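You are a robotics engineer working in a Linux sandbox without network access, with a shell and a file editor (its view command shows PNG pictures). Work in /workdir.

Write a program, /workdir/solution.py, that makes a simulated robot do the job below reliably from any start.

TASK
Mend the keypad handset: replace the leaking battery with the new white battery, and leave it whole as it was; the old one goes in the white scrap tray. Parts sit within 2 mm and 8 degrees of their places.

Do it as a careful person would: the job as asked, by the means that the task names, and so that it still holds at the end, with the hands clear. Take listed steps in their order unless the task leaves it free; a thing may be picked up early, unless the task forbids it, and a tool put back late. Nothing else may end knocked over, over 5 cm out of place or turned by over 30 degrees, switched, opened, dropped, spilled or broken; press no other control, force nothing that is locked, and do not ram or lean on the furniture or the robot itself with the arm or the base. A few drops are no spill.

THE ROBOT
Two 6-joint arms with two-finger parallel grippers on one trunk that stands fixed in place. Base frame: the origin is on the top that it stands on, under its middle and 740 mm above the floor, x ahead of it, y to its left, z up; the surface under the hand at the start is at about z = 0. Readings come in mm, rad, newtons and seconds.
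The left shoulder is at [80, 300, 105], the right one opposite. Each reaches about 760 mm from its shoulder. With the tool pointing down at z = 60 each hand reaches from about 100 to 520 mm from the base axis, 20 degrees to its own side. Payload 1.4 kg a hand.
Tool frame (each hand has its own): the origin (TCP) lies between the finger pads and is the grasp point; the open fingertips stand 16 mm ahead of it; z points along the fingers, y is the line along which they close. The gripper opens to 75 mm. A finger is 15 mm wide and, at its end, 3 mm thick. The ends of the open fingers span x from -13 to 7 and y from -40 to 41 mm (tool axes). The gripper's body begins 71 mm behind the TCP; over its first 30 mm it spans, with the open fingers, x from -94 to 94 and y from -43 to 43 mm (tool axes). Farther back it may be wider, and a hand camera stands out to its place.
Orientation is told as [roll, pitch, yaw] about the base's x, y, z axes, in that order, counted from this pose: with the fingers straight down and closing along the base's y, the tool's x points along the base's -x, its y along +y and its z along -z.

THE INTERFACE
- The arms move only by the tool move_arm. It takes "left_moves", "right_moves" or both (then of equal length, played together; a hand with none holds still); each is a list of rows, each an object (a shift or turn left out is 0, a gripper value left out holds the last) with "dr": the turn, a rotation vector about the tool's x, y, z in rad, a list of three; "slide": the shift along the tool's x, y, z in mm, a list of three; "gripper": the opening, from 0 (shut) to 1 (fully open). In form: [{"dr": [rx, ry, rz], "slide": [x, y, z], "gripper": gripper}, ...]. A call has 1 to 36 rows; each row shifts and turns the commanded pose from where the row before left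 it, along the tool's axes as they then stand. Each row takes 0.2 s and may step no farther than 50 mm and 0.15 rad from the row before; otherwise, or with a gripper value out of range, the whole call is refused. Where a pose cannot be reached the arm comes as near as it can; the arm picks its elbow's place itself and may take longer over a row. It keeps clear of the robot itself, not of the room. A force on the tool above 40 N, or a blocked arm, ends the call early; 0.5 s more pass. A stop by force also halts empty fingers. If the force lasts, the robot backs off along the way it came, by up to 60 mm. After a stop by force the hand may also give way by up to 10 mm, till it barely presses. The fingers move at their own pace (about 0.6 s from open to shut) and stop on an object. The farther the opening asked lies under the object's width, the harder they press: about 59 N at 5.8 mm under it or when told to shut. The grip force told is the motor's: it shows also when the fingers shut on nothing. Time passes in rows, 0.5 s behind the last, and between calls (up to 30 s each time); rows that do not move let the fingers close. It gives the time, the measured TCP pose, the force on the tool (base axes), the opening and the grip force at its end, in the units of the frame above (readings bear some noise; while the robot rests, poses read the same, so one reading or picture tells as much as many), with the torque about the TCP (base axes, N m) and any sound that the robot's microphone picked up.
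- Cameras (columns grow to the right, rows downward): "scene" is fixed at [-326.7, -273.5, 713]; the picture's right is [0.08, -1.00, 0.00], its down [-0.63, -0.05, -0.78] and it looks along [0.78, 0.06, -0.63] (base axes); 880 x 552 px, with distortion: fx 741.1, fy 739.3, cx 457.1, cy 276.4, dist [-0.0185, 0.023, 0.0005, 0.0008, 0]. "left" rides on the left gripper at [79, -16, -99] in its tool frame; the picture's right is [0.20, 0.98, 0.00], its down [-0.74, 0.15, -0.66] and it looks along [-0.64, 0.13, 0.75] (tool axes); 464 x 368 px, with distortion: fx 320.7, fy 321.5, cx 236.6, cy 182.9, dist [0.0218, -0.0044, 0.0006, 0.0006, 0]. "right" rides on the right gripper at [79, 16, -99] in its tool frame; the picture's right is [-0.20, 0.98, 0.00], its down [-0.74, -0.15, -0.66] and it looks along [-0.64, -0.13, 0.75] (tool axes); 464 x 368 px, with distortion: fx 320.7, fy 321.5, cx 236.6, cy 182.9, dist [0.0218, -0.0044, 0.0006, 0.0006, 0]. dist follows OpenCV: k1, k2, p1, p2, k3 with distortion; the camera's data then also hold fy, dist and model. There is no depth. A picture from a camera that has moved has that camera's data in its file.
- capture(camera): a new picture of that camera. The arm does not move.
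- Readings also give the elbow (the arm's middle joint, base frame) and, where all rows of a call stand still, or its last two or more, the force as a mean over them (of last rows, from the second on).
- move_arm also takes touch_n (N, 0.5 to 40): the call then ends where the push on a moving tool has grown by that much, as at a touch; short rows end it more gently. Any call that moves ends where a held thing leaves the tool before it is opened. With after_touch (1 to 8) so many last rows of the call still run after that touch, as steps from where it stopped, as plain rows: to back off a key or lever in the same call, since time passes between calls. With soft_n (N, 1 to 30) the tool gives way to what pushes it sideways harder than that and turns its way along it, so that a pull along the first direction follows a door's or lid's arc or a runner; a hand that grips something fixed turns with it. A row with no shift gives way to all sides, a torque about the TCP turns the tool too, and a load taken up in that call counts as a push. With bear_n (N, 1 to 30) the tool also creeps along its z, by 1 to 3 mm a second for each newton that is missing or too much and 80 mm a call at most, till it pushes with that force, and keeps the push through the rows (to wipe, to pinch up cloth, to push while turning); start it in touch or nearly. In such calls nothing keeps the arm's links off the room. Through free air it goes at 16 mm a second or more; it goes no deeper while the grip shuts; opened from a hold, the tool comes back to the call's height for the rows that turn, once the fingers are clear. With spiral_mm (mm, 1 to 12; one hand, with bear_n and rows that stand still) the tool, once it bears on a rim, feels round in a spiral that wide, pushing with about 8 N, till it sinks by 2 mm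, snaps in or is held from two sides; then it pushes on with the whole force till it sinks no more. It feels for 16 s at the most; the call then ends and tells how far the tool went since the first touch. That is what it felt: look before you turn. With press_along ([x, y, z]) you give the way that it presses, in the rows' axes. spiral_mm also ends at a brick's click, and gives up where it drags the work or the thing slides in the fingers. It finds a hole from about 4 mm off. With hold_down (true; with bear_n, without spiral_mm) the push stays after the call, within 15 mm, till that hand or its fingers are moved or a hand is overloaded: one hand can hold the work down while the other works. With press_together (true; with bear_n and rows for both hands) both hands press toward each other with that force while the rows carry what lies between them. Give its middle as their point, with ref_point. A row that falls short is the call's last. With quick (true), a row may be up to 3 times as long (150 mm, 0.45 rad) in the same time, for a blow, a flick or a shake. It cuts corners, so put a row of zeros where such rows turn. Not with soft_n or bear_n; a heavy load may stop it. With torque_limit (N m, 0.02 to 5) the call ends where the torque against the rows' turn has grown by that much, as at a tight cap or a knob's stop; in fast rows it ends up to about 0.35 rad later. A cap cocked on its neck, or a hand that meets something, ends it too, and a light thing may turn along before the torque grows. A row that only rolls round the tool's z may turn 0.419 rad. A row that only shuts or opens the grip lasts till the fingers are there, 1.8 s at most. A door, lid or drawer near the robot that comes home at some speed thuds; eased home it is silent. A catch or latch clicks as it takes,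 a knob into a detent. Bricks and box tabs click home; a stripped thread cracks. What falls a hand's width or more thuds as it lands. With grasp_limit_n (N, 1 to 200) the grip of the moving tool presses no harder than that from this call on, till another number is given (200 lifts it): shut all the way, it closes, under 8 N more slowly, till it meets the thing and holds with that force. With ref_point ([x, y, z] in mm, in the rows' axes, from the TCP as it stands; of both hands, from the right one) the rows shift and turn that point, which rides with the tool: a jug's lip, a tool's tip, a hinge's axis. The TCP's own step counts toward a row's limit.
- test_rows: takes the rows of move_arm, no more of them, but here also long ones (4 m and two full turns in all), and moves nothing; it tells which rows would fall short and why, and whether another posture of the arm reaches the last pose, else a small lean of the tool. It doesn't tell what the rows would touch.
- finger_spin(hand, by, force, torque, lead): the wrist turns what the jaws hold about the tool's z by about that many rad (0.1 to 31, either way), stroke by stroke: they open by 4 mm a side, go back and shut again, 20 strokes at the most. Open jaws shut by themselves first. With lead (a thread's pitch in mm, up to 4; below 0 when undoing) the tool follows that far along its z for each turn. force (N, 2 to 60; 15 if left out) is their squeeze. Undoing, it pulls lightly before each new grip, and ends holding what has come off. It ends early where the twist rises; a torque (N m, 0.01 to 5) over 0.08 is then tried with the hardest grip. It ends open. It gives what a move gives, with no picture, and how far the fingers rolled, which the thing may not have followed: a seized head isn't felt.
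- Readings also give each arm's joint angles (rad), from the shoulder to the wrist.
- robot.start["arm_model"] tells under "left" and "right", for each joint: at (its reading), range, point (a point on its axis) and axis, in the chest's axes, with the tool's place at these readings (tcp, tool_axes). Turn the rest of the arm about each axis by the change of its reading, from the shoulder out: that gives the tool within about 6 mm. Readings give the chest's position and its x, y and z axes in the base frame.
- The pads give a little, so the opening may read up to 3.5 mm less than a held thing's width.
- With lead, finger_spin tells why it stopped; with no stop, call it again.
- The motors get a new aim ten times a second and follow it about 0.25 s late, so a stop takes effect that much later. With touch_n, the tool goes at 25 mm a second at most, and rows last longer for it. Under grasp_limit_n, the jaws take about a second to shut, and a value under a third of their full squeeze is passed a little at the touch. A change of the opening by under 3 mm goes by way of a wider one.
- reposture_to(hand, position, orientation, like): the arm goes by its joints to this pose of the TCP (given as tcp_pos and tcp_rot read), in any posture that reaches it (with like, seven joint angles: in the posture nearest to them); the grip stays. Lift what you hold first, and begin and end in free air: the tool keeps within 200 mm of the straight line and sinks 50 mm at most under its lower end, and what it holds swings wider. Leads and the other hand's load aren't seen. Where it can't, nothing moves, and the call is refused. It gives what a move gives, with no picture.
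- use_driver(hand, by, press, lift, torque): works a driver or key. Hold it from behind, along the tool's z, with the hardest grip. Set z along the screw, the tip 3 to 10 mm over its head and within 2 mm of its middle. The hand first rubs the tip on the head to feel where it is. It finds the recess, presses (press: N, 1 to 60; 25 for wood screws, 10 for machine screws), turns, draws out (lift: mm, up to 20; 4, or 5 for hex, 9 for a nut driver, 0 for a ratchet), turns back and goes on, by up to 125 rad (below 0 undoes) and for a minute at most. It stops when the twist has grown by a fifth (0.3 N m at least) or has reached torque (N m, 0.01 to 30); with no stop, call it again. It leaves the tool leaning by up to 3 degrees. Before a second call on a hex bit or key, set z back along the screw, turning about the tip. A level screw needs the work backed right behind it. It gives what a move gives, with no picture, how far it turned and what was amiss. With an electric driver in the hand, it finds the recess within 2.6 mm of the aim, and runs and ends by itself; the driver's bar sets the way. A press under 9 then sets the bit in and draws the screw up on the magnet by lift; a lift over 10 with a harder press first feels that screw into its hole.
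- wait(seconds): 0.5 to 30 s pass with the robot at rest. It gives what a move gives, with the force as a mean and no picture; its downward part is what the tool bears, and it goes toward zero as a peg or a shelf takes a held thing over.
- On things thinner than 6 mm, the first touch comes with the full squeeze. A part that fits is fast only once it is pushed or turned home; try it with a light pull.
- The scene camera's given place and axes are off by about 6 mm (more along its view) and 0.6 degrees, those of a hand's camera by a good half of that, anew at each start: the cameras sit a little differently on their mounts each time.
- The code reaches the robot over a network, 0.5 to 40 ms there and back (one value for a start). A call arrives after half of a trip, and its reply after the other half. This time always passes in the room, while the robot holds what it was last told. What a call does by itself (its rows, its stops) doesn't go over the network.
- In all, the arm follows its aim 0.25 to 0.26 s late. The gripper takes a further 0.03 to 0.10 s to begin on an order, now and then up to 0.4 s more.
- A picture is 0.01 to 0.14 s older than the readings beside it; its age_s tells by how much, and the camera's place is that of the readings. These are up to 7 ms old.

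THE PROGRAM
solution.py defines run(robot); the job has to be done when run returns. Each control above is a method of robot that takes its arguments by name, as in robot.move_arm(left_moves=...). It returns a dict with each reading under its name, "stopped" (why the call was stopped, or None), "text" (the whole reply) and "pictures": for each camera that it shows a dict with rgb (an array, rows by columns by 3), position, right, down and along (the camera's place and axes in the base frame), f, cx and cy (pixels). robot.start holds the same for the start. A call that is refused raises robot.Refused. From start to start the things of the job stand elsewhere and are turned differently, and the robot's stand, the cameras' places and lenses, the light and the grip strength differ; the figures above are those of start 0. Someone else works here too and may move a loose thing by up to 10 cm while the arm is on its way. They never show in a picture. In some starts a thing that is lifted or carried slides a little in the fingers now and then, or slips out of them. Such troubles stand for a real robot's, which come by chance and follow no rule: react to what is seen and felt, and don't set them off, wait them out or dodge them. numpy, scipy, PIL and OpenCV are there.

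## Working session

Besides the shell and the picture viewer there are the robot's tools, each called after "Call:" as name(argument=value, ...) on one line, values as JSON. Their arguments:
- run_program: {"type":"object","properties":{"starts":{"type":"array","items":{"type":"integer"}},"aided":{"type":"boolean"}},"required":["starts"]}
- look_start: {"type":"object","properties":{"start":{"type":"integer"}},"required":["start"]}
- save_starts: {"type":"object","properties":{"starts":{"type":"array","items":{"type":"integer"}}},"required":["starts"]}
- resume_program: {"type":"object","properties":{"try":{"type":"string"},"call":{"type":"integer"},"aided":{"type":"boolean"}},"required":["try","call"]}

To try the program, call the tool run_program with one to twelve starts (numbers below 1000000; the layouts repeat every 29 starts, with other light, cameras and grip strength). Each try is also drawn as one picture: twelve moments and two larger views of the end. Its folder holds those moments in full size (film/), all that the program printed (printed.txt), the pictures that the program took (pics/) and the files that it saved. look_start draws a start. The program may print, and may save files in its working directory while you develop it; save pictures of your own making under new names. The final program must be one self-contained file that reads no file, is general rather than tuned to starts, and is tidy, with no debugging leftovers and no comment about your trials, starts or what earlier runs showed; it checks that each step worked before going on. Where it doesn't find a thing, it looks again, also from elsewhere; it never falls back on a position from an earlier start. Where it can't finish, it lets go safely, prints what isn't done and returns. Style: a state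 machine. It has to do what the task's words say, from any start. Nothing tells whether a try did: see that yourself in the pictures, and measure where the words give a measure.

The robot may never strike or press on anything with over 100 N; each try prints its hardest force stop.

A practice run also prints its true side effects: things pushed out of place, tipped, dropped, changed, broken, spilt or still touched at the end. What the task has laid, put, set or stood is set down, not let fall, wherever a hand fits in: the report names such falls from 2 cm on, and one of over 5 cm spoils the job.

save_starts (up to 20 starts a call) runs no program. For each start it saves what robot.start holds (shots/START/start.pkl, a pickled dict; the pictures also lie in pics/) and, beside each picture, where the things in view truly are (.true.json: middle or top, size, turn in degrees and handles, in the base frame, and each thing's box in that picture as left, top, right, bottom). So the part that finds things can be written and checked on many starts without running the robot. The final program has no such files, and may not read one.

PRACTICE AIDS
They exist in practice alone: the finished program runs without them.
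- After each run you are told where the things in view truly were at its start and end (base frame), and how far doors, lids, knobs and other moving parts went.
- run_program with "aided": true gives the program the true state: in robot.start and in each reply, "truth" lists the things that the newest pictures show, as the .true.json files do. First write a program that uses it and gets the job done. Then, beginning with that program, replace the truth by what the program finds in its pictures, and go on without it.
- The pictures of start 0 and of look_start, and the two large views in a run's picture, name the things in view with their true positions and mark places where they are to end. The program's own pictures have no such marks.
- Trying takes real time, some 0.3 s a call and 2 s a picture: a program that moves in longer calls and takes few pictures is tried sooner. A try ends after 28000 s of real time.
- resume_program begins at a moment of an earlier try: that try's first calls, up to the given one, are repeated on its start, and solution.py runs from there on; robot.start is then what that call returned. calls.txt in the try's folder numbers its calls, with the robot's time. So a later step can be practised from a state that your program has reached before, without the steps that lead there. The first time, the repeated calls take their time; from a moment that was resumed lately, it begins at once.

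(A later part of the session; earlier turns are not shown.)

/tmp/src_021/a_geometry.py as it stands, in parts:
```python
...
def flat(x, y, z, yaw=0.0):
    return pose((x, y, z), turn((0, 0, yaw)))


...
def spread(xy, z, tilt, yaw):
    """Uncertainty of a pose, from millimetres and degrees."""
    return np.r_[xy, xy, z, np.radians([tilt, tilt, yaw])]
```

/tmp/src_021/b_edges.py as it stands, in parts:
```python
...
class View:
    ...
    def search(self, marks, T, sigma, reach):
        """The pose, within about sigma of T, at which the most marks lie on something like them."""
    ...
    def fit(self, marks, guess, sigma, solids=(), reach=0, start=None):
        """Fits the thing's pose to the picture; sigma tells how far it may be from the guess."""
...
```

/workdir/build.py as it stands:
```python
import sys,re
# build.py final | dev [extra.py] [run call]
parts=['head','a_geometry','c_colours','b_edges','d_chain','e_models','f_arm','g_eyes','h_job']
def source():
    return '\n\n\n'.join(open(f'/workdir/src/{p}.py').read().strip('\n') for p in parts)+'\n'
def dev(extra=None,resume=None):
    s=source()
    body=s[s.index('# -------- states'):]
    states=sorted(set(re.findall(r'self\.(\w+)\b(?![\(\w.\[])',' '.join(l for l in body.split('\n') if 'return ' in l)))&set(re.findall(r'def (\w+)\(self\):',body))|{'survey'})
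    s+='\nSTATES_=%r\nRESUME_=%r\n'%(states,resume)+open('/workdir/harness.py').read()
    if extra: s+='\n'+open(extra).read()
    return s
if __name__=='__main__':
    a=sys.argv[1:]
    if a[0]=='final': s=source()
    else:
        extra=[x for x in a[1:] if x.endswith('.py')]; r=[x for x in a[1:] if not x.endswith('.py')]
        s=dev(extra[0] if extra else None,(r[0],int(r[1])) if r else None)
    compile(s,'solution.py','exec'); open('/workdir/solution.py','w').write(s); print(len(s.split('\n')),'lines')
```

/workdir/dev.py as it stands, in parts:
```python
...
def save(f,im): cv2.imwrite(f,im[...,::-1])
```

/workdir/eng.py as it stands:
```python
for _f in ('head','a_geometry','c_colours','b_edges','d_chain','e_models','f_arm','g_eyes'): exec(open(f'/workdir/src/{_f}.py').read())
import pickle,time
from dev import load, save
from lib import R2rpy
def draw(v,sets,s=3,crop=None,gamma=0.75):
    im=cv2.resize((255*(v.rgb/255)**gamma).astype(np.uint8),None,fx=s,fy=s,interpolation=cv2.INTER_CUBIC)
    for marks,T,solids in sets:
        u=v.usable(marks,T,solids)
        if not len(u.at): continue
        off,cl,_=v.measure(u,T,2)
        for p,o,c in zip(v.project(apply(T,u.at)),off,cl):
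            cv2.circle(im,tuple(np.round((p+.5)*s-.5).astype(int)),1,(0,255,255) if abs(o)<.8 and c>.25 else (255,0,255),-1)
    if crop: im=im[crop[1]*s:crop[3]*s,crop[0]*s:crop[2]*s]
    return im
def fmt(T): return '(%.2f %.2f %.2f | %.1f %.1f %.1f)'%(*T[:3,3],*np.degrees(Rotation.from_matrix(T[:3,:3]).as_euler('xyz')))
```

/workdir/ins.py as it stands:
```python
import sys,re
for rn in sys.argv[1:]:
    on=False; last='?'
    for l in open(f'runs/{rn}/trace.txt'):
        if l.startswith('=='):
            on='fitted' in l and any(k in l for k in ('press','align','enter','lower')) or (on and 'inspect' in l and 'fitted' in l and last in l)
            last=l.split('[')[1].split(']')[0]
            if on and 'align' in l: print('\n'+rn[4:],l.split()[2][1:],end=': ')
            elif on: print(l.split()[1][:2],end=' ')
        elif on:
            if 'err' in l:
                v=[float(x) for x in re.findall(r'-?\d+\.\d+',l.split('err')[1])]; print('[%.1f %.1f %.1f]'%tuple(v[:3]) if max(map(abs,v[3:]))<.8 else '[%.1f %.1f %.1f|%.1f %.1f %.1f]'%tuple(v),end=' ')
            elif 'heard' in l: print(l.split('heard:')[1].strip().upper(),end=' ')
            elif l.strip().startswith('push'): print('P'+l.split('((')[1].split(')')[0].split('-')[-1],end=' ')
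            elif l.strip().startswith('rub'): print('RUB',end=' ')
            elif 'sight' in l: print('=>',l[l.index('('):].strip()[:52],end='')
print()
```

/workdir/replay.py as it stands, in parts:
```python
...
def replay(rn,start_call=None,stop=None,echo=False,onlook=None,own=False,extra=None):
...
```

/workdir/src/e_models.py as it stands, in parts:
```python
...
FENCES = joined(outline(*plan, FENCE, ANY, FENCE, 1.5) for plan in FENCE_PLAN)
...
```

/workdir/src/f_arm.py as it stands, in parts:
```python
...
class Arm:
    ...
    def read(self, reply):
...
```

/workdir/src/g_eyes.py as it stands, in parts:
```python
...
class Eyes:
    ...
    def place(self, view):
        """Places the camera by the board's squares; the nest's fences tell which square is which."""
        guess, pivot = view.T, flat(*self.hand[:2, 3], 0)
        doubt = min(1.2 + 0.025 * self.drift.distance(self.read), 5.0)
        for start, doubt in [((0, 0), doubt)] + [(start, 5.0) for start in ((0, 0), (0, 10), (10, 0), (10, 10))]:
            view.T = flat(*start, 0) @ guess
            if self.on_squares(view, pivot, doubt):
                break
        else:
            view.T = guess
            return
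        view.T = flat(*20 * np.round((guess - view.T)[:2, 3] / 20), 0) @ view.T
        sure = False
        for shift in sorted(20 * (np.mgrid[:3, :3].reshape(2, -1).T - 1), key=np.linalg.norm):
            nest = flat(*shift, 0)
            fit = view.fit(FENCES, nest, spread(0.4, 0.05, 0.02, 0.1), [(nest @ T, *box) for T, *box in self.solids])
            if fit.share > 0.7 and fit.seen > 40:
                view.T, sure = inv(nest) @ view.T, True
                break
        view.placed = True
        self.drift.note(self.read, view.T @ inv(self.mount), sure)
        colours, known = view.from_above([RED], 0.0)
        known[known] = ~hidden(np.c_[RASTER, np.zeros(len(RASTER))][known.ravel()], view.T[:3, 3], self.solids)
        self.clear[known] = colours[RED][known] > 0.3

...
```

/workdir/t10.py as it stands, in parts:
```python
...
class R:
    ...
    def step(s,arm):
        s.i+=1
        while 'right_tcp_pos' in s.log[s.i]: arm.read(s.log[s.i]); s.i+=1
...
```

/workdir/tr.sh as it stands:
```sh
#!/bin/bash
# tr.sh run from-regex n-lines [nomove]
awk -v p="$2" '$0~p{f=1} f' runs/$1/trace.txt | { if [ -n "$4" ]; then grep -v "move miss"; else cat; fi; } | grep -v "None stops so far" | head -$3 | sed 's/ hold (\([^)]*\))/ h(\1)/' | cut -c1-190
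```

```bash
cd /workdir && for s in 40 43 44 48; do echo "--- $s"; grep "sight leaking" runs/029_start$s/trace.txt | tail -4 | cut -c1-120; grep -A40 "== set_down .leaking" runs/029_start$s/trace.txt | grep -E "^==|sight|grip" | sed -n 4,12p | cut -c1-150; done
```

```text
--- 40
    sight leaking battery True (14.13 0.07 13.76 | -0.0 0.0 0.4) 0.96/100 0.96/100
    sight leaking battery True (148.90 0.68 11.21 | 0.5 -7.0 -0.2) 0.77/100
    sight leaking battery True (144.14 -30.08 6.86 | -0.0 -0.9 0.3) 0.36/100 0.82/74 0.77/74 0.61/74 0.88/74 0.74/74 0.7
    sight leaking battery True (141.90 -28.84 10.00 | -0.0 0.0 -0.2) 0.87/100 0.82/100
    grip (46,)  (149.39 0.52 8.17 | 2.0 -4.8 -0.2) F [-3.2 -1.5 -0.3] gap 46.1
== inspect [leaking battery put in the scrap tray] call 85 t=99.1
    sight leaking battery True (148.90 0.68 11.21 | 0.5 -7.0 -0.2) 0.77/100
    sight scrap tray True (151.07 0.48 18.88 | 0.2 0.6 0.1) 0.92/143 0.66/143
== inspect [new battery fitted] call 88 t=101.8
    sight new battery True (-140.18 -79.99 12.76 | -0.0 -0.0 -0.1) 0.99/100 0.99/100
== grasp [new battery fitted] call 90 t=107.1
    sight new battery True (-140.23 -79.94 12.76 | -0.0 -0.0 -0.1) 0.99/100 0.99/100
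    sight new battery True (-140.25 -79.98 12.76 | -0.0 -0.0 -0.1) 1.00/100 1.00/100
--- 43
    sight leaking battery True (14.12 -0.13 13.77 | -0.0 -0.0 0.3) 0.96/100 0.96/100
    sight leaking battery True (150.63 -0.77 10.00 | -0.0 -0.0 -0.5) 0.89/100 0.89/100
    sight leaking battery True (156.43 28.73 10.01 | -0.0 -0.0 -1.6) 0.34/100 0.34/100 0.74/84 0.87/85 0.89/84 0.90/84 0
    sight leaking battery True (156.44 28.85 10.01 | -0.0 -0.0 -1.6) 0.90/100 0.90/100
    grip (46,)  (152.01 -1.03 6.20 | 1.5 -3.0 -0.1) F [-0.5  0.4  0.3] gap 46.3
== inspect [leaking battery put in the scrap tray] call 85 t=93.1
    sight leaking battery True (150.63 -0.77 10.00 | -0.0 -0.0 -0.5) 0.89/100 0.89/100
    sight scrap tray True (150.87 0.45 18.76 | 0.4 0.7 0.2) 0.87/140 0.65/140
== inspect [new battery fitted] call 88 t=95.7
    sight new battery True (-140.11 -59.94 12.77 | -0.0 -0.0 -0.2) 0.28/74 0.30/74 0.43/100 0.43/100 0.42/100 0.99/100 0.99/100 0.92/100
    sight new battery True (-140.88 -59.80 14.26 | -0.5 0.4 -0.1) 0.98/100 0.85/100
== grasp [new battery fitted] call 92 t=103.8
    sight new battery True (-140.22 -59.97 12.77 | -0.0 -0.0 -0.2) 1.00/100 0.97/100
--- 44
    sight leaking battery True (152.46 0.21 12.34 | 0.6 -8.2 -0.6) 0.76/100
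    sight leaking battery True (152.65 0.29 10.76 | 0.1 -5.0 -0.5) 0.87/100
    sight leaking battery True (142.74 28.53 7.44 | 0.2 -0.5 0.1) 0.23/100 0.71/100 0.94/100 0.55/100 0.88/100 0.88/100 
    sight leaking battery True (142.31 28.25 8.38 | -0.3 0.3 -0.3) 0.83/100 0.64/100
    grip (46,)  (152.35 -0.39 5.48 | 1.7 -6.1 0.0) F [0.5 0.1 1. ] gap 46.0
== inspect [leaking battery put in the scrap tray] call 92 t=102.6
    sight leaking battery True (152.46 0.21 12.34 | 0.6 -8.2 -0.6) 0.76/100
    sight scrap tray False (150.80 0.02 20.07 | -0.0 0.0 0.2) 0.88/142 0.61/142 0.34/151 0.34/151 0.34/151
    sight scrap tray True (150.83 0.02 20.03 | -0.0 -0.0 0.1) 0.91/158 0.97/158
    sight leaking battery True (152.65 0.29 10.76 | 0.1 -5.0 -0.5) 0.87/100
== inspect [new battery fitted] call 97 t=107.5
    sight new battery True (-140.17 -80.00 12.75 | -0.0 0.0 -0.0) 0.99/100 1.00/100
== grasp [new battery fitted] call 99 t=112.5
--- 48
    sight leaking battery True (14.11 -0.15 13.75 | -0.0 0.0 0.8) 0.97/100 0.97/100
    sight leaking battery True (159.84 3.21 10.00 | 0.0 0.0 -0.7) 0.93/100 0.94/100
    sight leaking battery True (142.23 -20.43 6.89 | -0.1 -0.8 -0.5) 0.24/100 0.26/100 0.78/74 0.88/74 0.65/74 0.88/74 0
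    sight leaking battery True (140.40 -19.43 9.99 | -0.0 0.0 -0.8) 0.96/100 0.93/100
    grip (46,)  (164.82 4.52 8.23 | 1.7 -4.5 -0.0) F [-2.1 -1.4 -1.2] gap 46.1
== inspect [leaking battery put in the scrap tray] call 86 t=98.6
    sight leaking battery True (159.84 3.21 10.00 | 0.0 0.0 -0.7) 0.93/100 0.94/100
    sight scrap tray True (150.71 0.11 20.01 | -0.0 -0.0 0.1) 0.89/135 0.87/135
== inspect [new battery fitted] call 89 t=101.0
    sight new battery True (-140.19 -79.96 12.76 | -0.0 -0.0 -0.0) 1.00/100 1.00/100
== grasp [new battery fitted] call 91 t=106.7
    sight new battery True (-140.22 -80.00 12.75 | -0.0 0.0 0.0) 1.00/100 1.00/100
    sight new battery True (-140.24 -80.00 12.75 | 0.0 0.0 0.0) 0.98/100 1.00/100
```

```bash
cd /workdir && cat > ev.py <<'E'
import sys,re,glob
AB={'survey':'Sv','inspect':'i','grasp':'G','unsnap':'u','lift':'l','carry':'c','set_down':'d','align':'a','enter':'e','lower':'o','press':'P','leave':'X'}
for pat in sys.argv[1:]:
  for rn in sorted(glob.glob('runs/'+pat)):
    seq='';ev=[];last={};hold=None;step=None;n=0;unp=0;st=''
    for l in open(rn+'/trace.txt'):
        m=re.match(r'== (\w+) \[(.*)\] call (\d+)',l)
        if m:
            st=m[1]
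            if m[2]!=step: step=m[2]; w=step.split(); seq+=' '+(w[0][:3]+'-'+{'set':'A','put':'S','fitted':'H'}[w[2]]+':' if w else '')
            seq+=AB.get(st,'<'+st+'>')
            if st in('lower','set_down'): pass
            if st=='grasp': hold=None
            if st=='lift': last.pop(' '.join(step.split()[:2]),None)
            continue
        m=re.search(r'look#(\d+)( UNPLACED)? hand \([^)]*\) d([\d.]+)',l)
        if m:
            n=m[1]; unp+=bool(m[2])
            if float(m[3])>9: ev.append(f'#{n} d{m[3]}')
            h=re.search(r'hold \(([^)]*)\)',l)
            if h:
                h=[float(x) for x in h[1].replace('|','').split()]
                if hold and (max(abs(a-b) for a,b in zip(h[:3],hold[:3]))>1.5 or max(abs(a-b) for a,b in zip(h[3:],hold[3:]))>3): ev.append(f'#{n} SLID {[round(a-b,1) for a,b in zip(h,hold)]}')
                hold=h
        m=re.match(r'\s+sight (\w+ \w+) True \(([^)]*)\)',l)
        if m:
            p=[float(x) for x in m[2].replace('|','').split()]
            if m[1] in last and max(abs(p[0]-last[m[1]][0]),abs(p[1]-last[m[1]][1]))>4: ev.append(f'#{n} {m[1]} MOVED {p[0]-last[m[1]][0]:.1f} {p[1]-last[m[1]][1]:.1f} to {p[0]:.0f} {p[1]:.0f} {p[2]:.0f} {p[5]:.0f}°')
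            last[m[1]]=p
        if '>>' in l and not re.search(r'>> None heard: (snap|pop)\s*$',l) and 'stops so far' not in l: ev.append(f'#{n} '+l.strip()[3:110])
    print(rn[5:],seq,'| unplaced',unp)
    for e in ev: print('      ',e)
E
python ev.py '029_*'
```

```text
029_start40  gre-A:SviGulcdi yel-A:iGulcdi lea-S:iGlcdi new-H:iGlcaeoi yel-H:iGlcaeoiGulcaeaeoiPi gre-H:iGlcaeoiPi lea-S:i X | unplaced 0
       #80 SLID [1.7, -0.5, -2.2, 0.3, -1.0, 0.0]
       #222 leaking battery MOVED -4.8 -30.8 to 144 -30 7 0°
029_start41  gre-A:SviGulcdi yel-A:iGulcdi lea-S:iGlcdi new-H:iGlcaeoi yel-H:iGlcaeoiPi gre-H:iGlcaeoiPi lea-S:i X | unplaced 0
029_start42  gre-A:SviGulcdi yel-A:iGulcdi lea-S:iGlcdi new-H:iGlcaeoi yel-H:iGlcaeoiPi gre-H:iGlcaeoiPi lea-S:i X | unplaced 0
029_start43  gre-A:SviGulcdi yel-A:iGulcdi lea-S:iGlcdi new-H:iGlcaeaeoi yel-H:iGlcaeoiPi gre-H:iGlcaeoiPi lea-S:i X | unplaced 0
       #90 d20.1
       #90 new battery MOVED 0.2 19.9 to -140 -60 13 -0°
       #102 d16.9
       #204 leaking battery MOVED 5.8 29.5 to 156 29 10 -2°
029_start44  gre-A:SviGulcdi yel-A:iGulcdi lea-S:iGlcdi new-H:iGlcaeoi yel-H:iGlcaeoiPi gre-H:iGlcaeoi lea-S:i X | unplaced 0
       #179 leaking battery MOVED -9.9 28.2 to 143 29 7 0°
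029_start45  gre-A:SviGulcdi yel-A:iGulcdi lea-S:iGlcdi new-H:iGlcaeoi yel-H:iGlcaeoiPi gre-H:iGlcaeaeaeoiPi lea-S:i X | unplaced 0
       #87 SLID [1.3, -0.5, -1.9, 0.3, -1.5, 0.3]
029_start46  gre-A:SviGulcdi yel-A:iGulcdi lea-S:iGlcdi new-H:iGlcaeoi yel-H:iGlcaeoiGulcaeoiPi gre-H:iGlcaeoiPi lea-S:i X | unplaced 0
029_start47  gre-A:SviGulcdi yel-A:iGulcdi lea-S:iGlcdi new-H:iGlcaeoi yel-H:iGlcaeoiGulcaeoiPi gre-H:iGlcaeoi lea-S:i X | unplaced 0
       #80 SLID [1.3, -0.4, -2.2, 0.2, -1.7, -0.1]
029_start48  gre-A:SviGulcdi yel-A:iGulcdi lea-S:iGlcdi new-H:iGlcaeoi yel-H:iGlcaeoiGulcaeoiPi gre-H:iGlcaeoiPi lea-S:i X | unplaced 0
       #200 leaking battery MOVED -17.6 -23.6 to 142 -20 7 -0°
029_start49  gre-A:SviGulcdi yel-A:iGulcdi lea-S:iGlcdi new-H:iGlcaeoi yel-H:iGlcaeoiPi gre-H:iGlcaeoiPi lea-S:i X | unplaced 0
029_start50  gre-A:SviGulcdi yel-A:iGulcdi lea-S:iGlcdi new-H:iGlcaeoi yel-H:iGlcaeoiPi gre-H:iGlcaeaeoiPi lea-S:i X | unplaced 0
029_start51  gre-A:SviGulcdi yel-A:iGulcdi lea-S:iGlcdi new-H:iGlcaeoi yel-H:iGlcaeoiPi gre-H:iGlcaeoiPi lea-S:i X | unplaced 0
       #32 SLID [-0.3, 0.0, -3.4, 0.2, -0.6, 0.1]
```

```bash
cd /workdir && python ins.py 029_start40 029_start46 029_start47 029_start48 029_start43 029_start45 029_start50 | cut -c1-230; ./tr.sh 029_start51 "== unsnap" 22 1; ./tr.sh 029_start43 "call 88 " 40 1 | grep -v sight | head -14
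```

```text
start40 new: [1.1 -0.8 9.8] [-0.0 0.4 6.5] [1.1 1.9 11.0] en [0.2 1.0 5.3] RUB [-0.3 -0.4 1.6] lo P0, 0, 1.5 in => (13.18 -0.58 13.77 | -0.0 -0.0 0.2) 0.99/100 0.99/10
start40 yellow: [-0.7 -0.5 6.1] en [-0.1 -0.3 0.9] lo P0, 0, 1.5 SNAP in => (13.11 -0.19 19.07 | -0.3 -0.1 -0.0) 1.00/100
start40 yellow: [1.6 -0.2 8.0] [0.3 -0.6 4.7] en [-0.5 -0.5 1.8] RUB [-1.1 -0.0 2.2|0.1 0.8 0.7] RUB [-1.2 -0.1 2.3|0.1 0.9 0.5] RUB [-1.2 -0.1 2.4|0.1 1.0 0.3] 
start40 yellow: [-0.5 -0.1 5.3] [0.6 0.2 5.1] en [-0.3 -0.1 1.0] lo P0, 0, 1.5 in => (13.25 0.08 19.03 | -0.3 -0.1 0.3) 1.00/100pr P10 SNAP P18 in => (13.87 -0.01 17.66 | -0.0 -0.0 0.4) 1.00/100 1.00/10
start40 green: [0.6 0.7 11.7] en [-0.2 0.9 6.6] lo P4 P0, 0, 1.5 in => (14.36 -0.34 20.82 | -0.3 -0.1 0.1) 0.99/199pr SNAP P10 in => (14.36 -0.07 19.63 | 0.0 0.0 0.2) 1.00/199 1.00/199
start46 new: [0.5 0.3 8.3] en [-0.3 0.4 4.2] lo P4 P0, 0, 1.5 in => (13.96 0.53 13.76 | -0.0 -0.0 0.6) 1.00/100 0.99/100
start46 yellow: [0.3 -0.0 7.9] en [0.3 -0.2 1.1] lo P0, 0, 1.5 SNAP in => (14.29 0.09 19.04 | -0.1 -0.0 0.3) 1.00/100
start46 yellow: [1.1 1.1 7.8] [0.9 -0.4 4.7] en [-0.0 -0.7 1.1] lo P0, 0, 1.5 in => (14.41 -0.65 18.62 | -0.2 -0.3 0.1) 1.00/100pr P10 SNAP P18 in => (14.37 -0.41 17.66 | -0.0 -0.0 0.1) 1.00/100 1.00/10
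start46 green: [1.4 0.8 12.9] [-0.5 0.7 11.1] en [0.4 0.3 7.3] lo P4 P0, 0, 1.5 in => (15.13 -0.36 20.60 | 0.1 -0.3 0.2) 1.00/199pr SNAP P10 in => (14.85 -0.39 19.64 | -0.0 0.0 0.1) 1.00/199 1.00/199
start47 new: [1.6 1.0 6.5] [0.5 0.1 7.9] en [1.8 0.7 5.9] RUB [-0.4 -0.3 3.5] lo P4 P0, 0, 1.5 in => (13.25 -0.45 13.77 | -0.0 -0.0 0.5) 0.97/100 0.95/10
start47 yellow: [-2.8 -1.5 5.2] [-1.4 -0.7 3.8] [0.4 -0.2 4.8] en [-0.4 -0.3 1.0] lo P0, 0, 1.5 SNAP in => (13.65 0.09 19.11 | -0.2 -0.2 0.2) 1.00/100
start47 yellow: [0.8 0.4 6.5] en [-0.3 -0.2 1.3] lo P0, 0, 1.5 in => (13.78 -0.24 19.10 | -0.3 -0.1 0.1) 1.00/100pr P10 SNAP P18 in => (14.27 -0.23 17.66 | -0.0 -0.0 0.1) 1.00/100 1.00/10
start47 green: [0.2 1.5 14.0] [-2.0 0.8 10.9] [-0.1 1.7 11.4] en [1.6 1.0 7.6] RUB [-0.1 -0.5 3.7] lo SNAP P4 P0, 0, 0 in => (14.77 -0.26 19.64 | -0.0 0.0 0.1) 0.89/199 0.89/199
start48 new: [0.5 0.8 9.6] en [0.2 -0.3 2.7] lo P4 P0, 0, 1.5 in => (14.29 -0.42 13.76 | -0.0 0.0 0.3) 1.00/100 1.00/100
start48 yellow: [-0.1 -0.6 5.2] en [0.7 -0.4 0.8] lo P0, 0, 1.5 SNAP in => (14.29 -0.44 18.87 | -0.1 -0.1 0.3) 1.00/100
start48 yellow: [-0.9 0.2 3.6] en [0.4 0.2 1.2] lo P0, 0, 1.5 in => (13.94 0.20 18.90 | -0.2 -0.1 0.2) 1.00/100pr P10 SNAP P18 in => (13.60 -0.15 17.66 | -0.0 -0.0 0.1) 1.00/100 1.00/10
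start48 green: [0.8 0.3 12.2] en [-0.2 0.4 6.7] lo P4 P0, 0, 1.5 in => (14.25 0.12 20.55 | 0.1 -0.3 0.2) 0.98/199pr SNAP P10 in => (14.13 -0.19 19.63 | 0.0 0.0 0.2) 0.99/199 0.99/199
start43 new: [0.1 -0.6 10.7|-0.0 1.2 -0.1] [-1.9 -0.9 6.9] [-0.6 -0.2 9.5] en [0.9 0.4 5.5] RUB [-1.0 -0.6 4.9] RUB [-1.1 -0.7 5.0] RUB [-1.0 -0.7 5.6] 
start43 new: [-0.1 -0.3 10.7] [1.1 0.3 10.0] en [1.8 0.6 6.0] RUB [-0.3 -0.5 2.0] lo P4 P0, 0, 1.5 in => (13.37 -0.45 13.77 | -0.0 -0.0 -0.1) 0.98/100 0.98/1
start43 yellow: [2.7 -0.3 8.7] [-1.6 -1.6 3.2] [0.2 -0.8 5.6] en [0.8 0.4 2.4] RUB [-0.5 -0.2 1.1|-0.3 -0.3 0.8] lo P0, 0, 1.5 in => (13.51 0.21 18.83 | -0.5 -0.4 0.7) 1.00/100pr P10 SNAP P18 in => (13.87 0.12 17.66 | -0.0 -0.0 0.
start43 green: [0.8 0.4 15.3] [-0.1 0.1 13.2] en [-0.7 0.0 5.6] lo P4 P0, 0, 1.5 in => (14.27 -0.12 19.69 | -0.0 -0.0 -0.3) 0.99/192 0.90/1pr SNAP P10 in => (14.08 -0.00 19.63 | 0.0 0.0 -0.2) 1.00/197 1.00/197
start45 new: [-0.1 0.0 8.4] en [-0.5 -0.2 2.6] lo P4 P0, 0, 1.5 in => (14.46 -0.42 13.77 | -0.0 -0.0 0.3) 0.98/100 0.98/10
start45 yellow: [2.0 1.1 4.8|0.8 0.1 0.6] [-2.4 -1.6 2.8|0.7 0.9 0.1] [0.8 -0.3 6.0] en [-0.5 -0.4 1.1] lo P0, 0, 1.5 in => (13.80 0.12 18.80 | -0.4 -0.3 0.6) 1.00/100pr P10 SNAP P18 in => (14.10 0.12 17.66 | -0.0 -0.0 0.6) 1.00/1
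start45 green: [-2.2 -2.2 12.5] [-2.3 -2.0 12.1] [-1.9 -1.6 11.8] en [-1.7 -1.7 11.4] RUB [-3.9 -0.8 10.7] 
start45 green: [-3.9 -1.0 10.3|-0.3 1.6 0.3] [-3.0 -0.6 10.9|-0.1 0.9 0.1] [-0.1 -0.3 12.0] en [5.1 1.4 9.4|0.3 -2.0 -0.0] 
start45 green: [4.4 1.3 12.7|-0.0 -1.6 -0.1] [0.4 0.1 14.1] en [0.7 -0.6 5.1] lo P4 P0, 0, 1.5 in => (14.60 -0.40 20.56 | 0.1 -0.3 -0.5) 0.95/199pr SNAP P10 in => (14.29 -0.06 19.64 | 0.0 0.0 -0.6) 0.99/199 0.99/199
start50 new: [-0.8 -0.5 9.5] en [-0.1 0.0 3.9] lo P4 P0, 0, 1.5 in => (13.94 -0.26 13.77 | -0.0 -0.0 0.2) 0.98/100 0.98/10
start50 yellow: [0.5 0.2 6.6] en [0.3 0.1 1.2] lo P0, 0, 1.5 in => (13.81 0.20 18.94 | -0.2 -0.1 0.3) 1.00/100pr P10 SNAP P18 in => (13.92 0.00 17.66 | -0.0 -0.0 0.3) 1.00/100 1.00/100
start50 green: [0.8 -1.4 13.0] [-1.2 0.4 11.2] en [-1.4 0.3 11.7] RUB [-4.7 -1.3 11.4] 
start50 green: [-0.1 0.3 12.9] en [1.0 0.5 6.5] RUB [-0.4 -0.8 3.0] lo P4 P0, 0, 1.5 in => (14.09 -0.57 20.89 | -0.5 0.2 -0.1) 0.99/191pr SNAP P10 in => (14.04 -0.38 19.64 | -0.0 0.0 0.1) 1.00/188 1.00/188
== unsnap [green cover set aside] call 21 t=37.0
    shift () {'yaw': 0.12, 'rows': 2} (13.55 0.50 9.89 | -0.2 0.2 1.5) F [-0.7 -0.4  0.4] gap 48.8
    shift ((0, 0, 3),)  (12.93 0.31 10.19 | -0.2 0.3 1.5) F [-2.1 -1.4 -2.2] gap 48.8
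      >> None heard: pop
    shift ((0, 0, 3),)  (12.82 -0.01 10.79 | -0.2 0.4 2.3) F [-4.2 -0.7 -3.3] gap 48.8
    shift ((0, 0, 3),)  (12.72 -0.10 11.38 | -0.2 0.4 2.3) F [-2.  -1.8 -1.6] gap 48.8
    shift ((0, 0, 3),)  (12.75 0.05 12.28 | -0.3 0.7 2.3) F [-3.8 -1.4 -3.9] gap 48.8
    shift ((0, 0, 3),)  (12.75 -0.15 12.78 | -0.3 0.7 2.3) F [-2.1 -1.4 -3.6] gap 48.8
== lift [green cover set aside] call 28 t=43.0
  look#30 hand (13.09 0.22 33.31 | -0.3 0.1 -0.0) d1.7? h(0.55 0.07 9.69 | 0.2 -0.5 -0.1) 1.00/155
== carry [green cover set aside] call 30 t=43.9
  look#32 hand (14.55 -83.18 34.12 | -0.3 0.5 0.3) d0.8 h(0.22 0.08 6.32 | 0.4 -1.1 -0.0) 0.97/159 err (0.83 0.94 29.44 | 0.1 -0.6 0.4)
== set_down [green cover set aside] call 32 t=46.1
  look#34 hand (14.38 -82.59 11.31 | -0.4 1.0 -0.3) d1.6 h(0.34 0.01 6.17 | -0.0 -1.2 -0.2) 1.00/157 err (0.83 -2.53 6.48 | -0.4 -0.2 -0.4)
  look#36 hand (14.73 -80.69 5.43 | -0.1 1.0 0.4) d0.2 h(0.39 -0.01 6.15 | -0.2 -1.0 -0.2) 1.00/157 err (1.23 -0.68 0.57 | -0.3 0.0 0.2)
    grip (62,)  (14.32 -82.31 5.93 | -0.2 1.1 0.2) F [ 0.6 -0.2  0.3] gap 62.4
== inspect [green cover set aside] call 37 t=50.5
  look#40 hand (17.07 -81.44 42.13 | 0.1 -0.1 0.3) d0.9
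    sight green cover True (15.43 -80.69 11.03 | -0.0 -0.0 0.2) 1.00/194 1.00/195
== inspect [yellow lid set aside] call 40 t=52.2
  look#42 hand (15.90 -0.45 41.29 | 0.1 -0.3 -0.1) d1.1
    sight yellow lid True (13.76 0.21 17.67 | -0.0 -0.0 0.7) 1.00/100 1.00/100
== inspect [new battery fitted] call 88 t=95.7
  look#90 hand (-139.02 -60.75 43.29 | 0.3 -0.7 0.2) d20.1
  look#92 hand (-140.86 -59.67 41.13 | -0.3 0.2 -0.0) d0.4?
== grasp [new battery fitted] call 92 t=103.8
  look#94 hand (-141.10 -63.33 16.31 | -0.7 0.6 0.3) d2.9?
  look#96 hand (-139.60 -60.66 16.89 | 0.2 -0.2 -0.2) d0.6?
  look#98 hand (-139.66 -60.27 6.90 | -0.1 -0.1 -0.5) d0.9?
    grip (0,) {'grasp_limit_n': 30} (-140.07 -60.11 6.50 | -0.0 -0.0 -0.5) F [2.3 1.4 0. ] gap 33.2
  look#100 hand (-140.52 -59.86 5.89 | -0.2 -0.0 -0.4) d0.8?
== lift [new battery fitted] call 100 t=110.9
  look#102 hand (-138.46 -75.81 32.59 | -0.1 -0.3 -0.5) d16.9 h(0.58 0.07 6.91 | -0.7 0.1 -0.5) 0.92/64 hs(0.0 -0.1 0.3) err (-152.18 -74.95 25.76 | -0.7 -0.2 -1.3)
== carry [new battery fitted] call 102 t=112.4
  look#104 hand (-62.13 -35.25 31.99 | 0.4 0.1 0.7) d3.8 h(0.56 0.11 6.91 | -0.9 0.1 -0.5) 0.92/64 hs(0.0 -0.1 0.3) err (-75.62 -34.78 25.15 | -0.5 0.2 -0.1)
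  look#106 hand (13.88 -0.52 31.64 | 1.1 -0.3 0.7) d0.7 h(0.81 0.19 6.91 | -0.5 -1.7 -0.4) 0.89/65 hs(0.0 -0.1 0.3) err (0.78 -0.44 24.80 | 0.6 -2.0 -0.0)
```

```bash
cd /workdir && cat > t20.py <<'E'
from replay import replay
import numpy as np
G=replay('029_start43',88,90); globals().update(G)
v=views[90]; e=job.eyes; v.T=flat(0,-20,0)@v.T; ims=[]
for shift in sorted(20 * (np.mgrid[:3, :3].reshape(2, -1).T - 1), key=np.linalg.norm):
    nest=flat(*shift,0); so=[(nest @ T, *box) for T, *box in e.solids]
    f=v.fit(FENCES,nest,spread(0.4, 0.05, 0.02, 0.1),so); print(shift,'%.2f/%d'%(f.share,f.seen))
    if tuple(shift) in ((0,0),(0,-20)): ims.append(draw(v,[(FENCES,f.T,so)],2))
save('v/a.png',np.hstack(ims))
E
python t20.py
```

```text
[0 0] 1.00/30
[-20   0] 0.20/40
[  0 -20] 0.72/46
[ 0 20] 0.20/30
[20  0] 0.62/34
[-20 -20] 0.10/50
[-20  20] 0.10/42
[ 20 -20] 0.76/38
[20 20] 0.00/0
```

View /workdir/v/a.png

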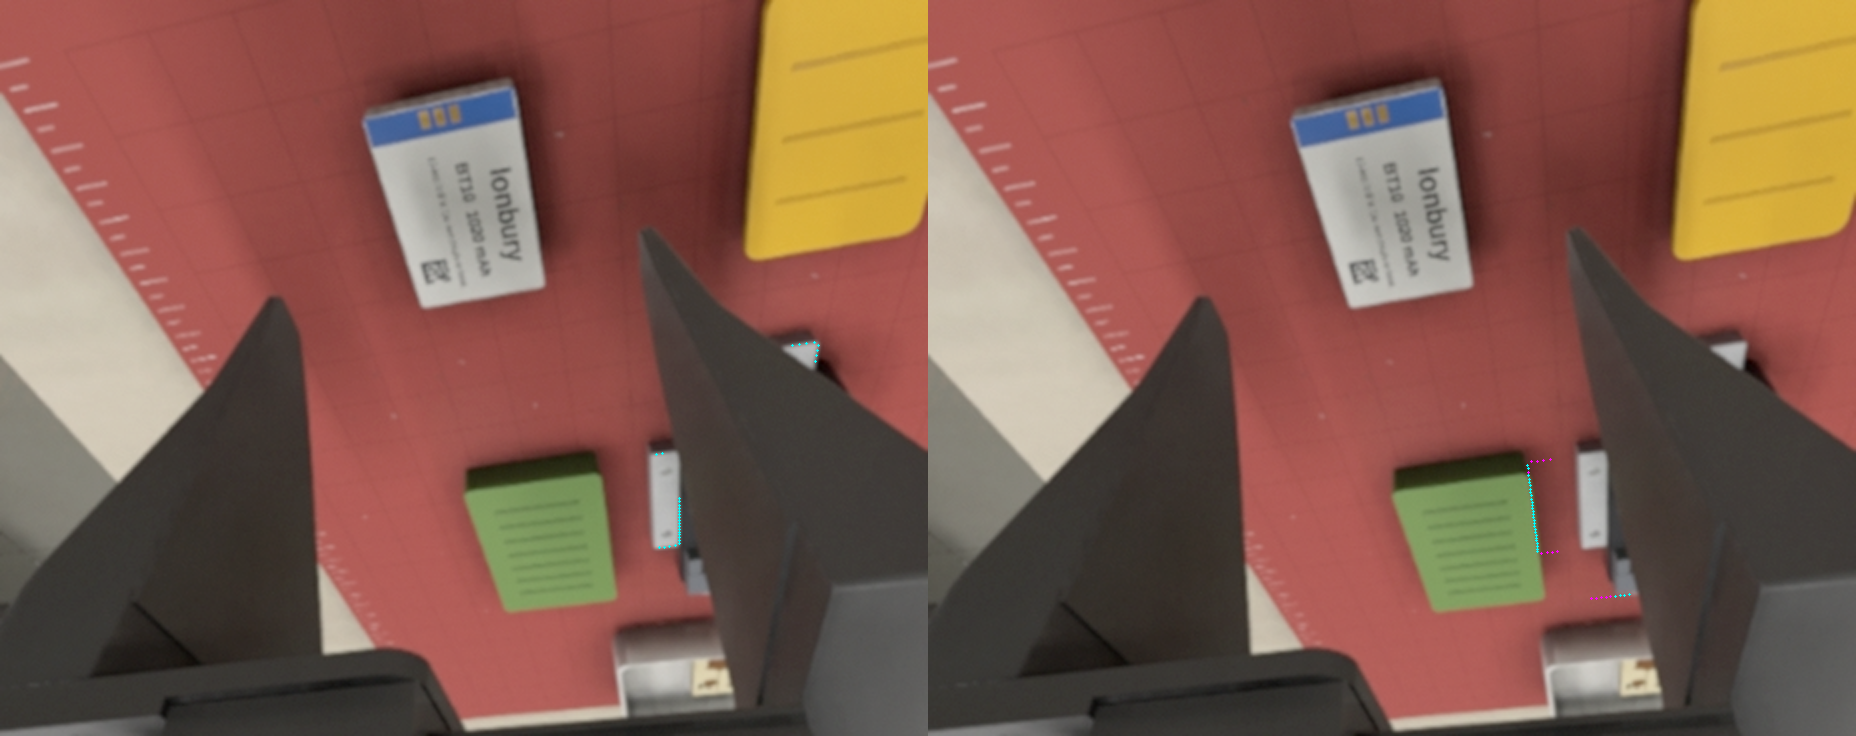

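```bash
cd /workdir && cat > sub.py <<'E'
def sub(p,a,b):
    p='/workdir/src/'+p+'.py'; s=open(p).read(); assert s.count(a)==1,(p,a,s.count(a)); open(p,'w').write(s.replace(a,b))
E
python - <<'E'
import sys; sys.path.insert(0,'/workdir')
from sub import sub
sub('g_eyes','''            if fit.share > 0.7 and fit.seen > 40:''','''            if fit.share > 0.75 and fit.seen > (70 if shift.any() else 28):''')
E
python build.py dev; grep -B3 -A2 "heard: snap" runs/029_start46/trace.txt | head -8 | cut -c1-170; grep -h -A3 "== lower .yellow" runs/029_start4[0678]/trace.txt | cut -c1-130 | head -34
```

```text
1433 lines
  look#134 hand (12.65 0.00 10.27 | 1.2 0.4 0.4) d1.1 hold (1.63 0.14 8.52 | -1.2 -0.6 -0.1) 1.00/78 hs(0.2 0.1 0.2) err (0.28 -0.22 1.12 | 0.0 -0.2 0.0)
== lower [yellow lid fitted] call 134 t=140.4
    push ((0, 0, 1.5),)  (12.64 -0.15 10.96 | 1.3 0.4 0.3) F [0.8 0.8 1.5] gap 41.0
      >> None heard: snap
    grip (54,)  (12.33 -0.09 10.86 | 1.2 0.5 0.4) F [-1.9 -0.7 -1. ] gap 53.7
== inspect [yellow lid fitted] call 136 t=142.9
--
    move miss [-0.67  0.4  -0.69] [ 0.13 -0.14 -0.28] F [0.4 0.6 1.2] gap 0.2
== lower [yellow lid fitted] call 137 t=154.1
    push ((0, 0, 1.5),)  (11.98 -0.44 12.04 | 2.3 0.4 -0.1) F [-0.8 -0.5  0.3] gap 40.8
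      >> None heard: snap
    grip (54,)  (12.10 -0.13 11.85 | 2.3 0.3 -0.0) F [-1.1  0.2 -0.1] gap 54.2
--
== lower [yellow lid fitted] call 174 t=197.0
    push ((0, 0, 1.5),)  (12.21 -0.24 12.68 | 0.1 0.2 0.3) F [-1.  -0.6 -0.2] gap 40.8
    grip (54,)  (12.31 -0.34 12.68 | 0.1 0.2 0.3) F [-1.8 -0.5  0.1] gap 54.1
== inspect [yellow lid fitted] call 176 t=199.6
--
== lower [yellow lid fitted] call 134 t=140.4
    push ((0, 0, 1.5),)  (12.64 -0.15 10.96 | 1.3 0.4 0.3) F [0.8 0.8 1.5] gap 41.0
      >> None heard: snap
    grip (54,)  (12.33 -0.09 10.86 | 1.2 0.5 0.4) F [-1.9 -0.7 -1. ] gap 53.7
--
== lower [yellow lid fitted] call 159 t=159.6
    push ((0, 0, 1.5),)  (13.62 -1.07 12.67 | -0.2 0.9 0.3) F [-3.  -1.2 -0.6] gap 40.8
    grip (54,)  (14.02 -0.93 12.86 | -0.1 0.8 0.3) F [-2.1 -0.7 -0.7] gap 53.9
== inspect [yellow lid fitted] call 161 t=161.9
--
== lower [yellow lid fitted] call 140 t=149.2
    push ((0, 0, 1.5),)  (12.06 -0.85 12.82 | -1.1 0.2 0.4) F [-3.3 -2.4  0. ] gap 40.9
      >> None heard: snap
    grip (54,)  (12.97 -1.03 13.12 | -1.1 0.1 0.3) F [-0.5  0.1  0. ] gap 53.7
--
== lower [yellow lid fitted] call 165 t=168.3
    push ((0, 0, 1.5),)  (13.59 -0.53 13.07 | 0.1 -0.3 0.2) F [3.1 1.7 0.5] gap 41.0
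    grip (54,)  (13.28 -0.65 12.78 | 0.0 -0.2 0.2) F [ 0.1  0.3 -0.4] gap 54.0
== inspect [yellow lid fitted] call 167 t=170.8
--
== lower [yellow lid fitted] call 133 t=145.4
    push ((0, 0, 1.5),)  (14.59 -1.40 12.65 | -1.1 0.4 0.1) F [1.8 1.4 0.5] gap 40.7
      >> None heard: snap
    grip (54,)  (14.18 -1.72 12.56 | -1.2 0.5 0.1) F [-0.5 -0.1  0.4] gap 53.8
```

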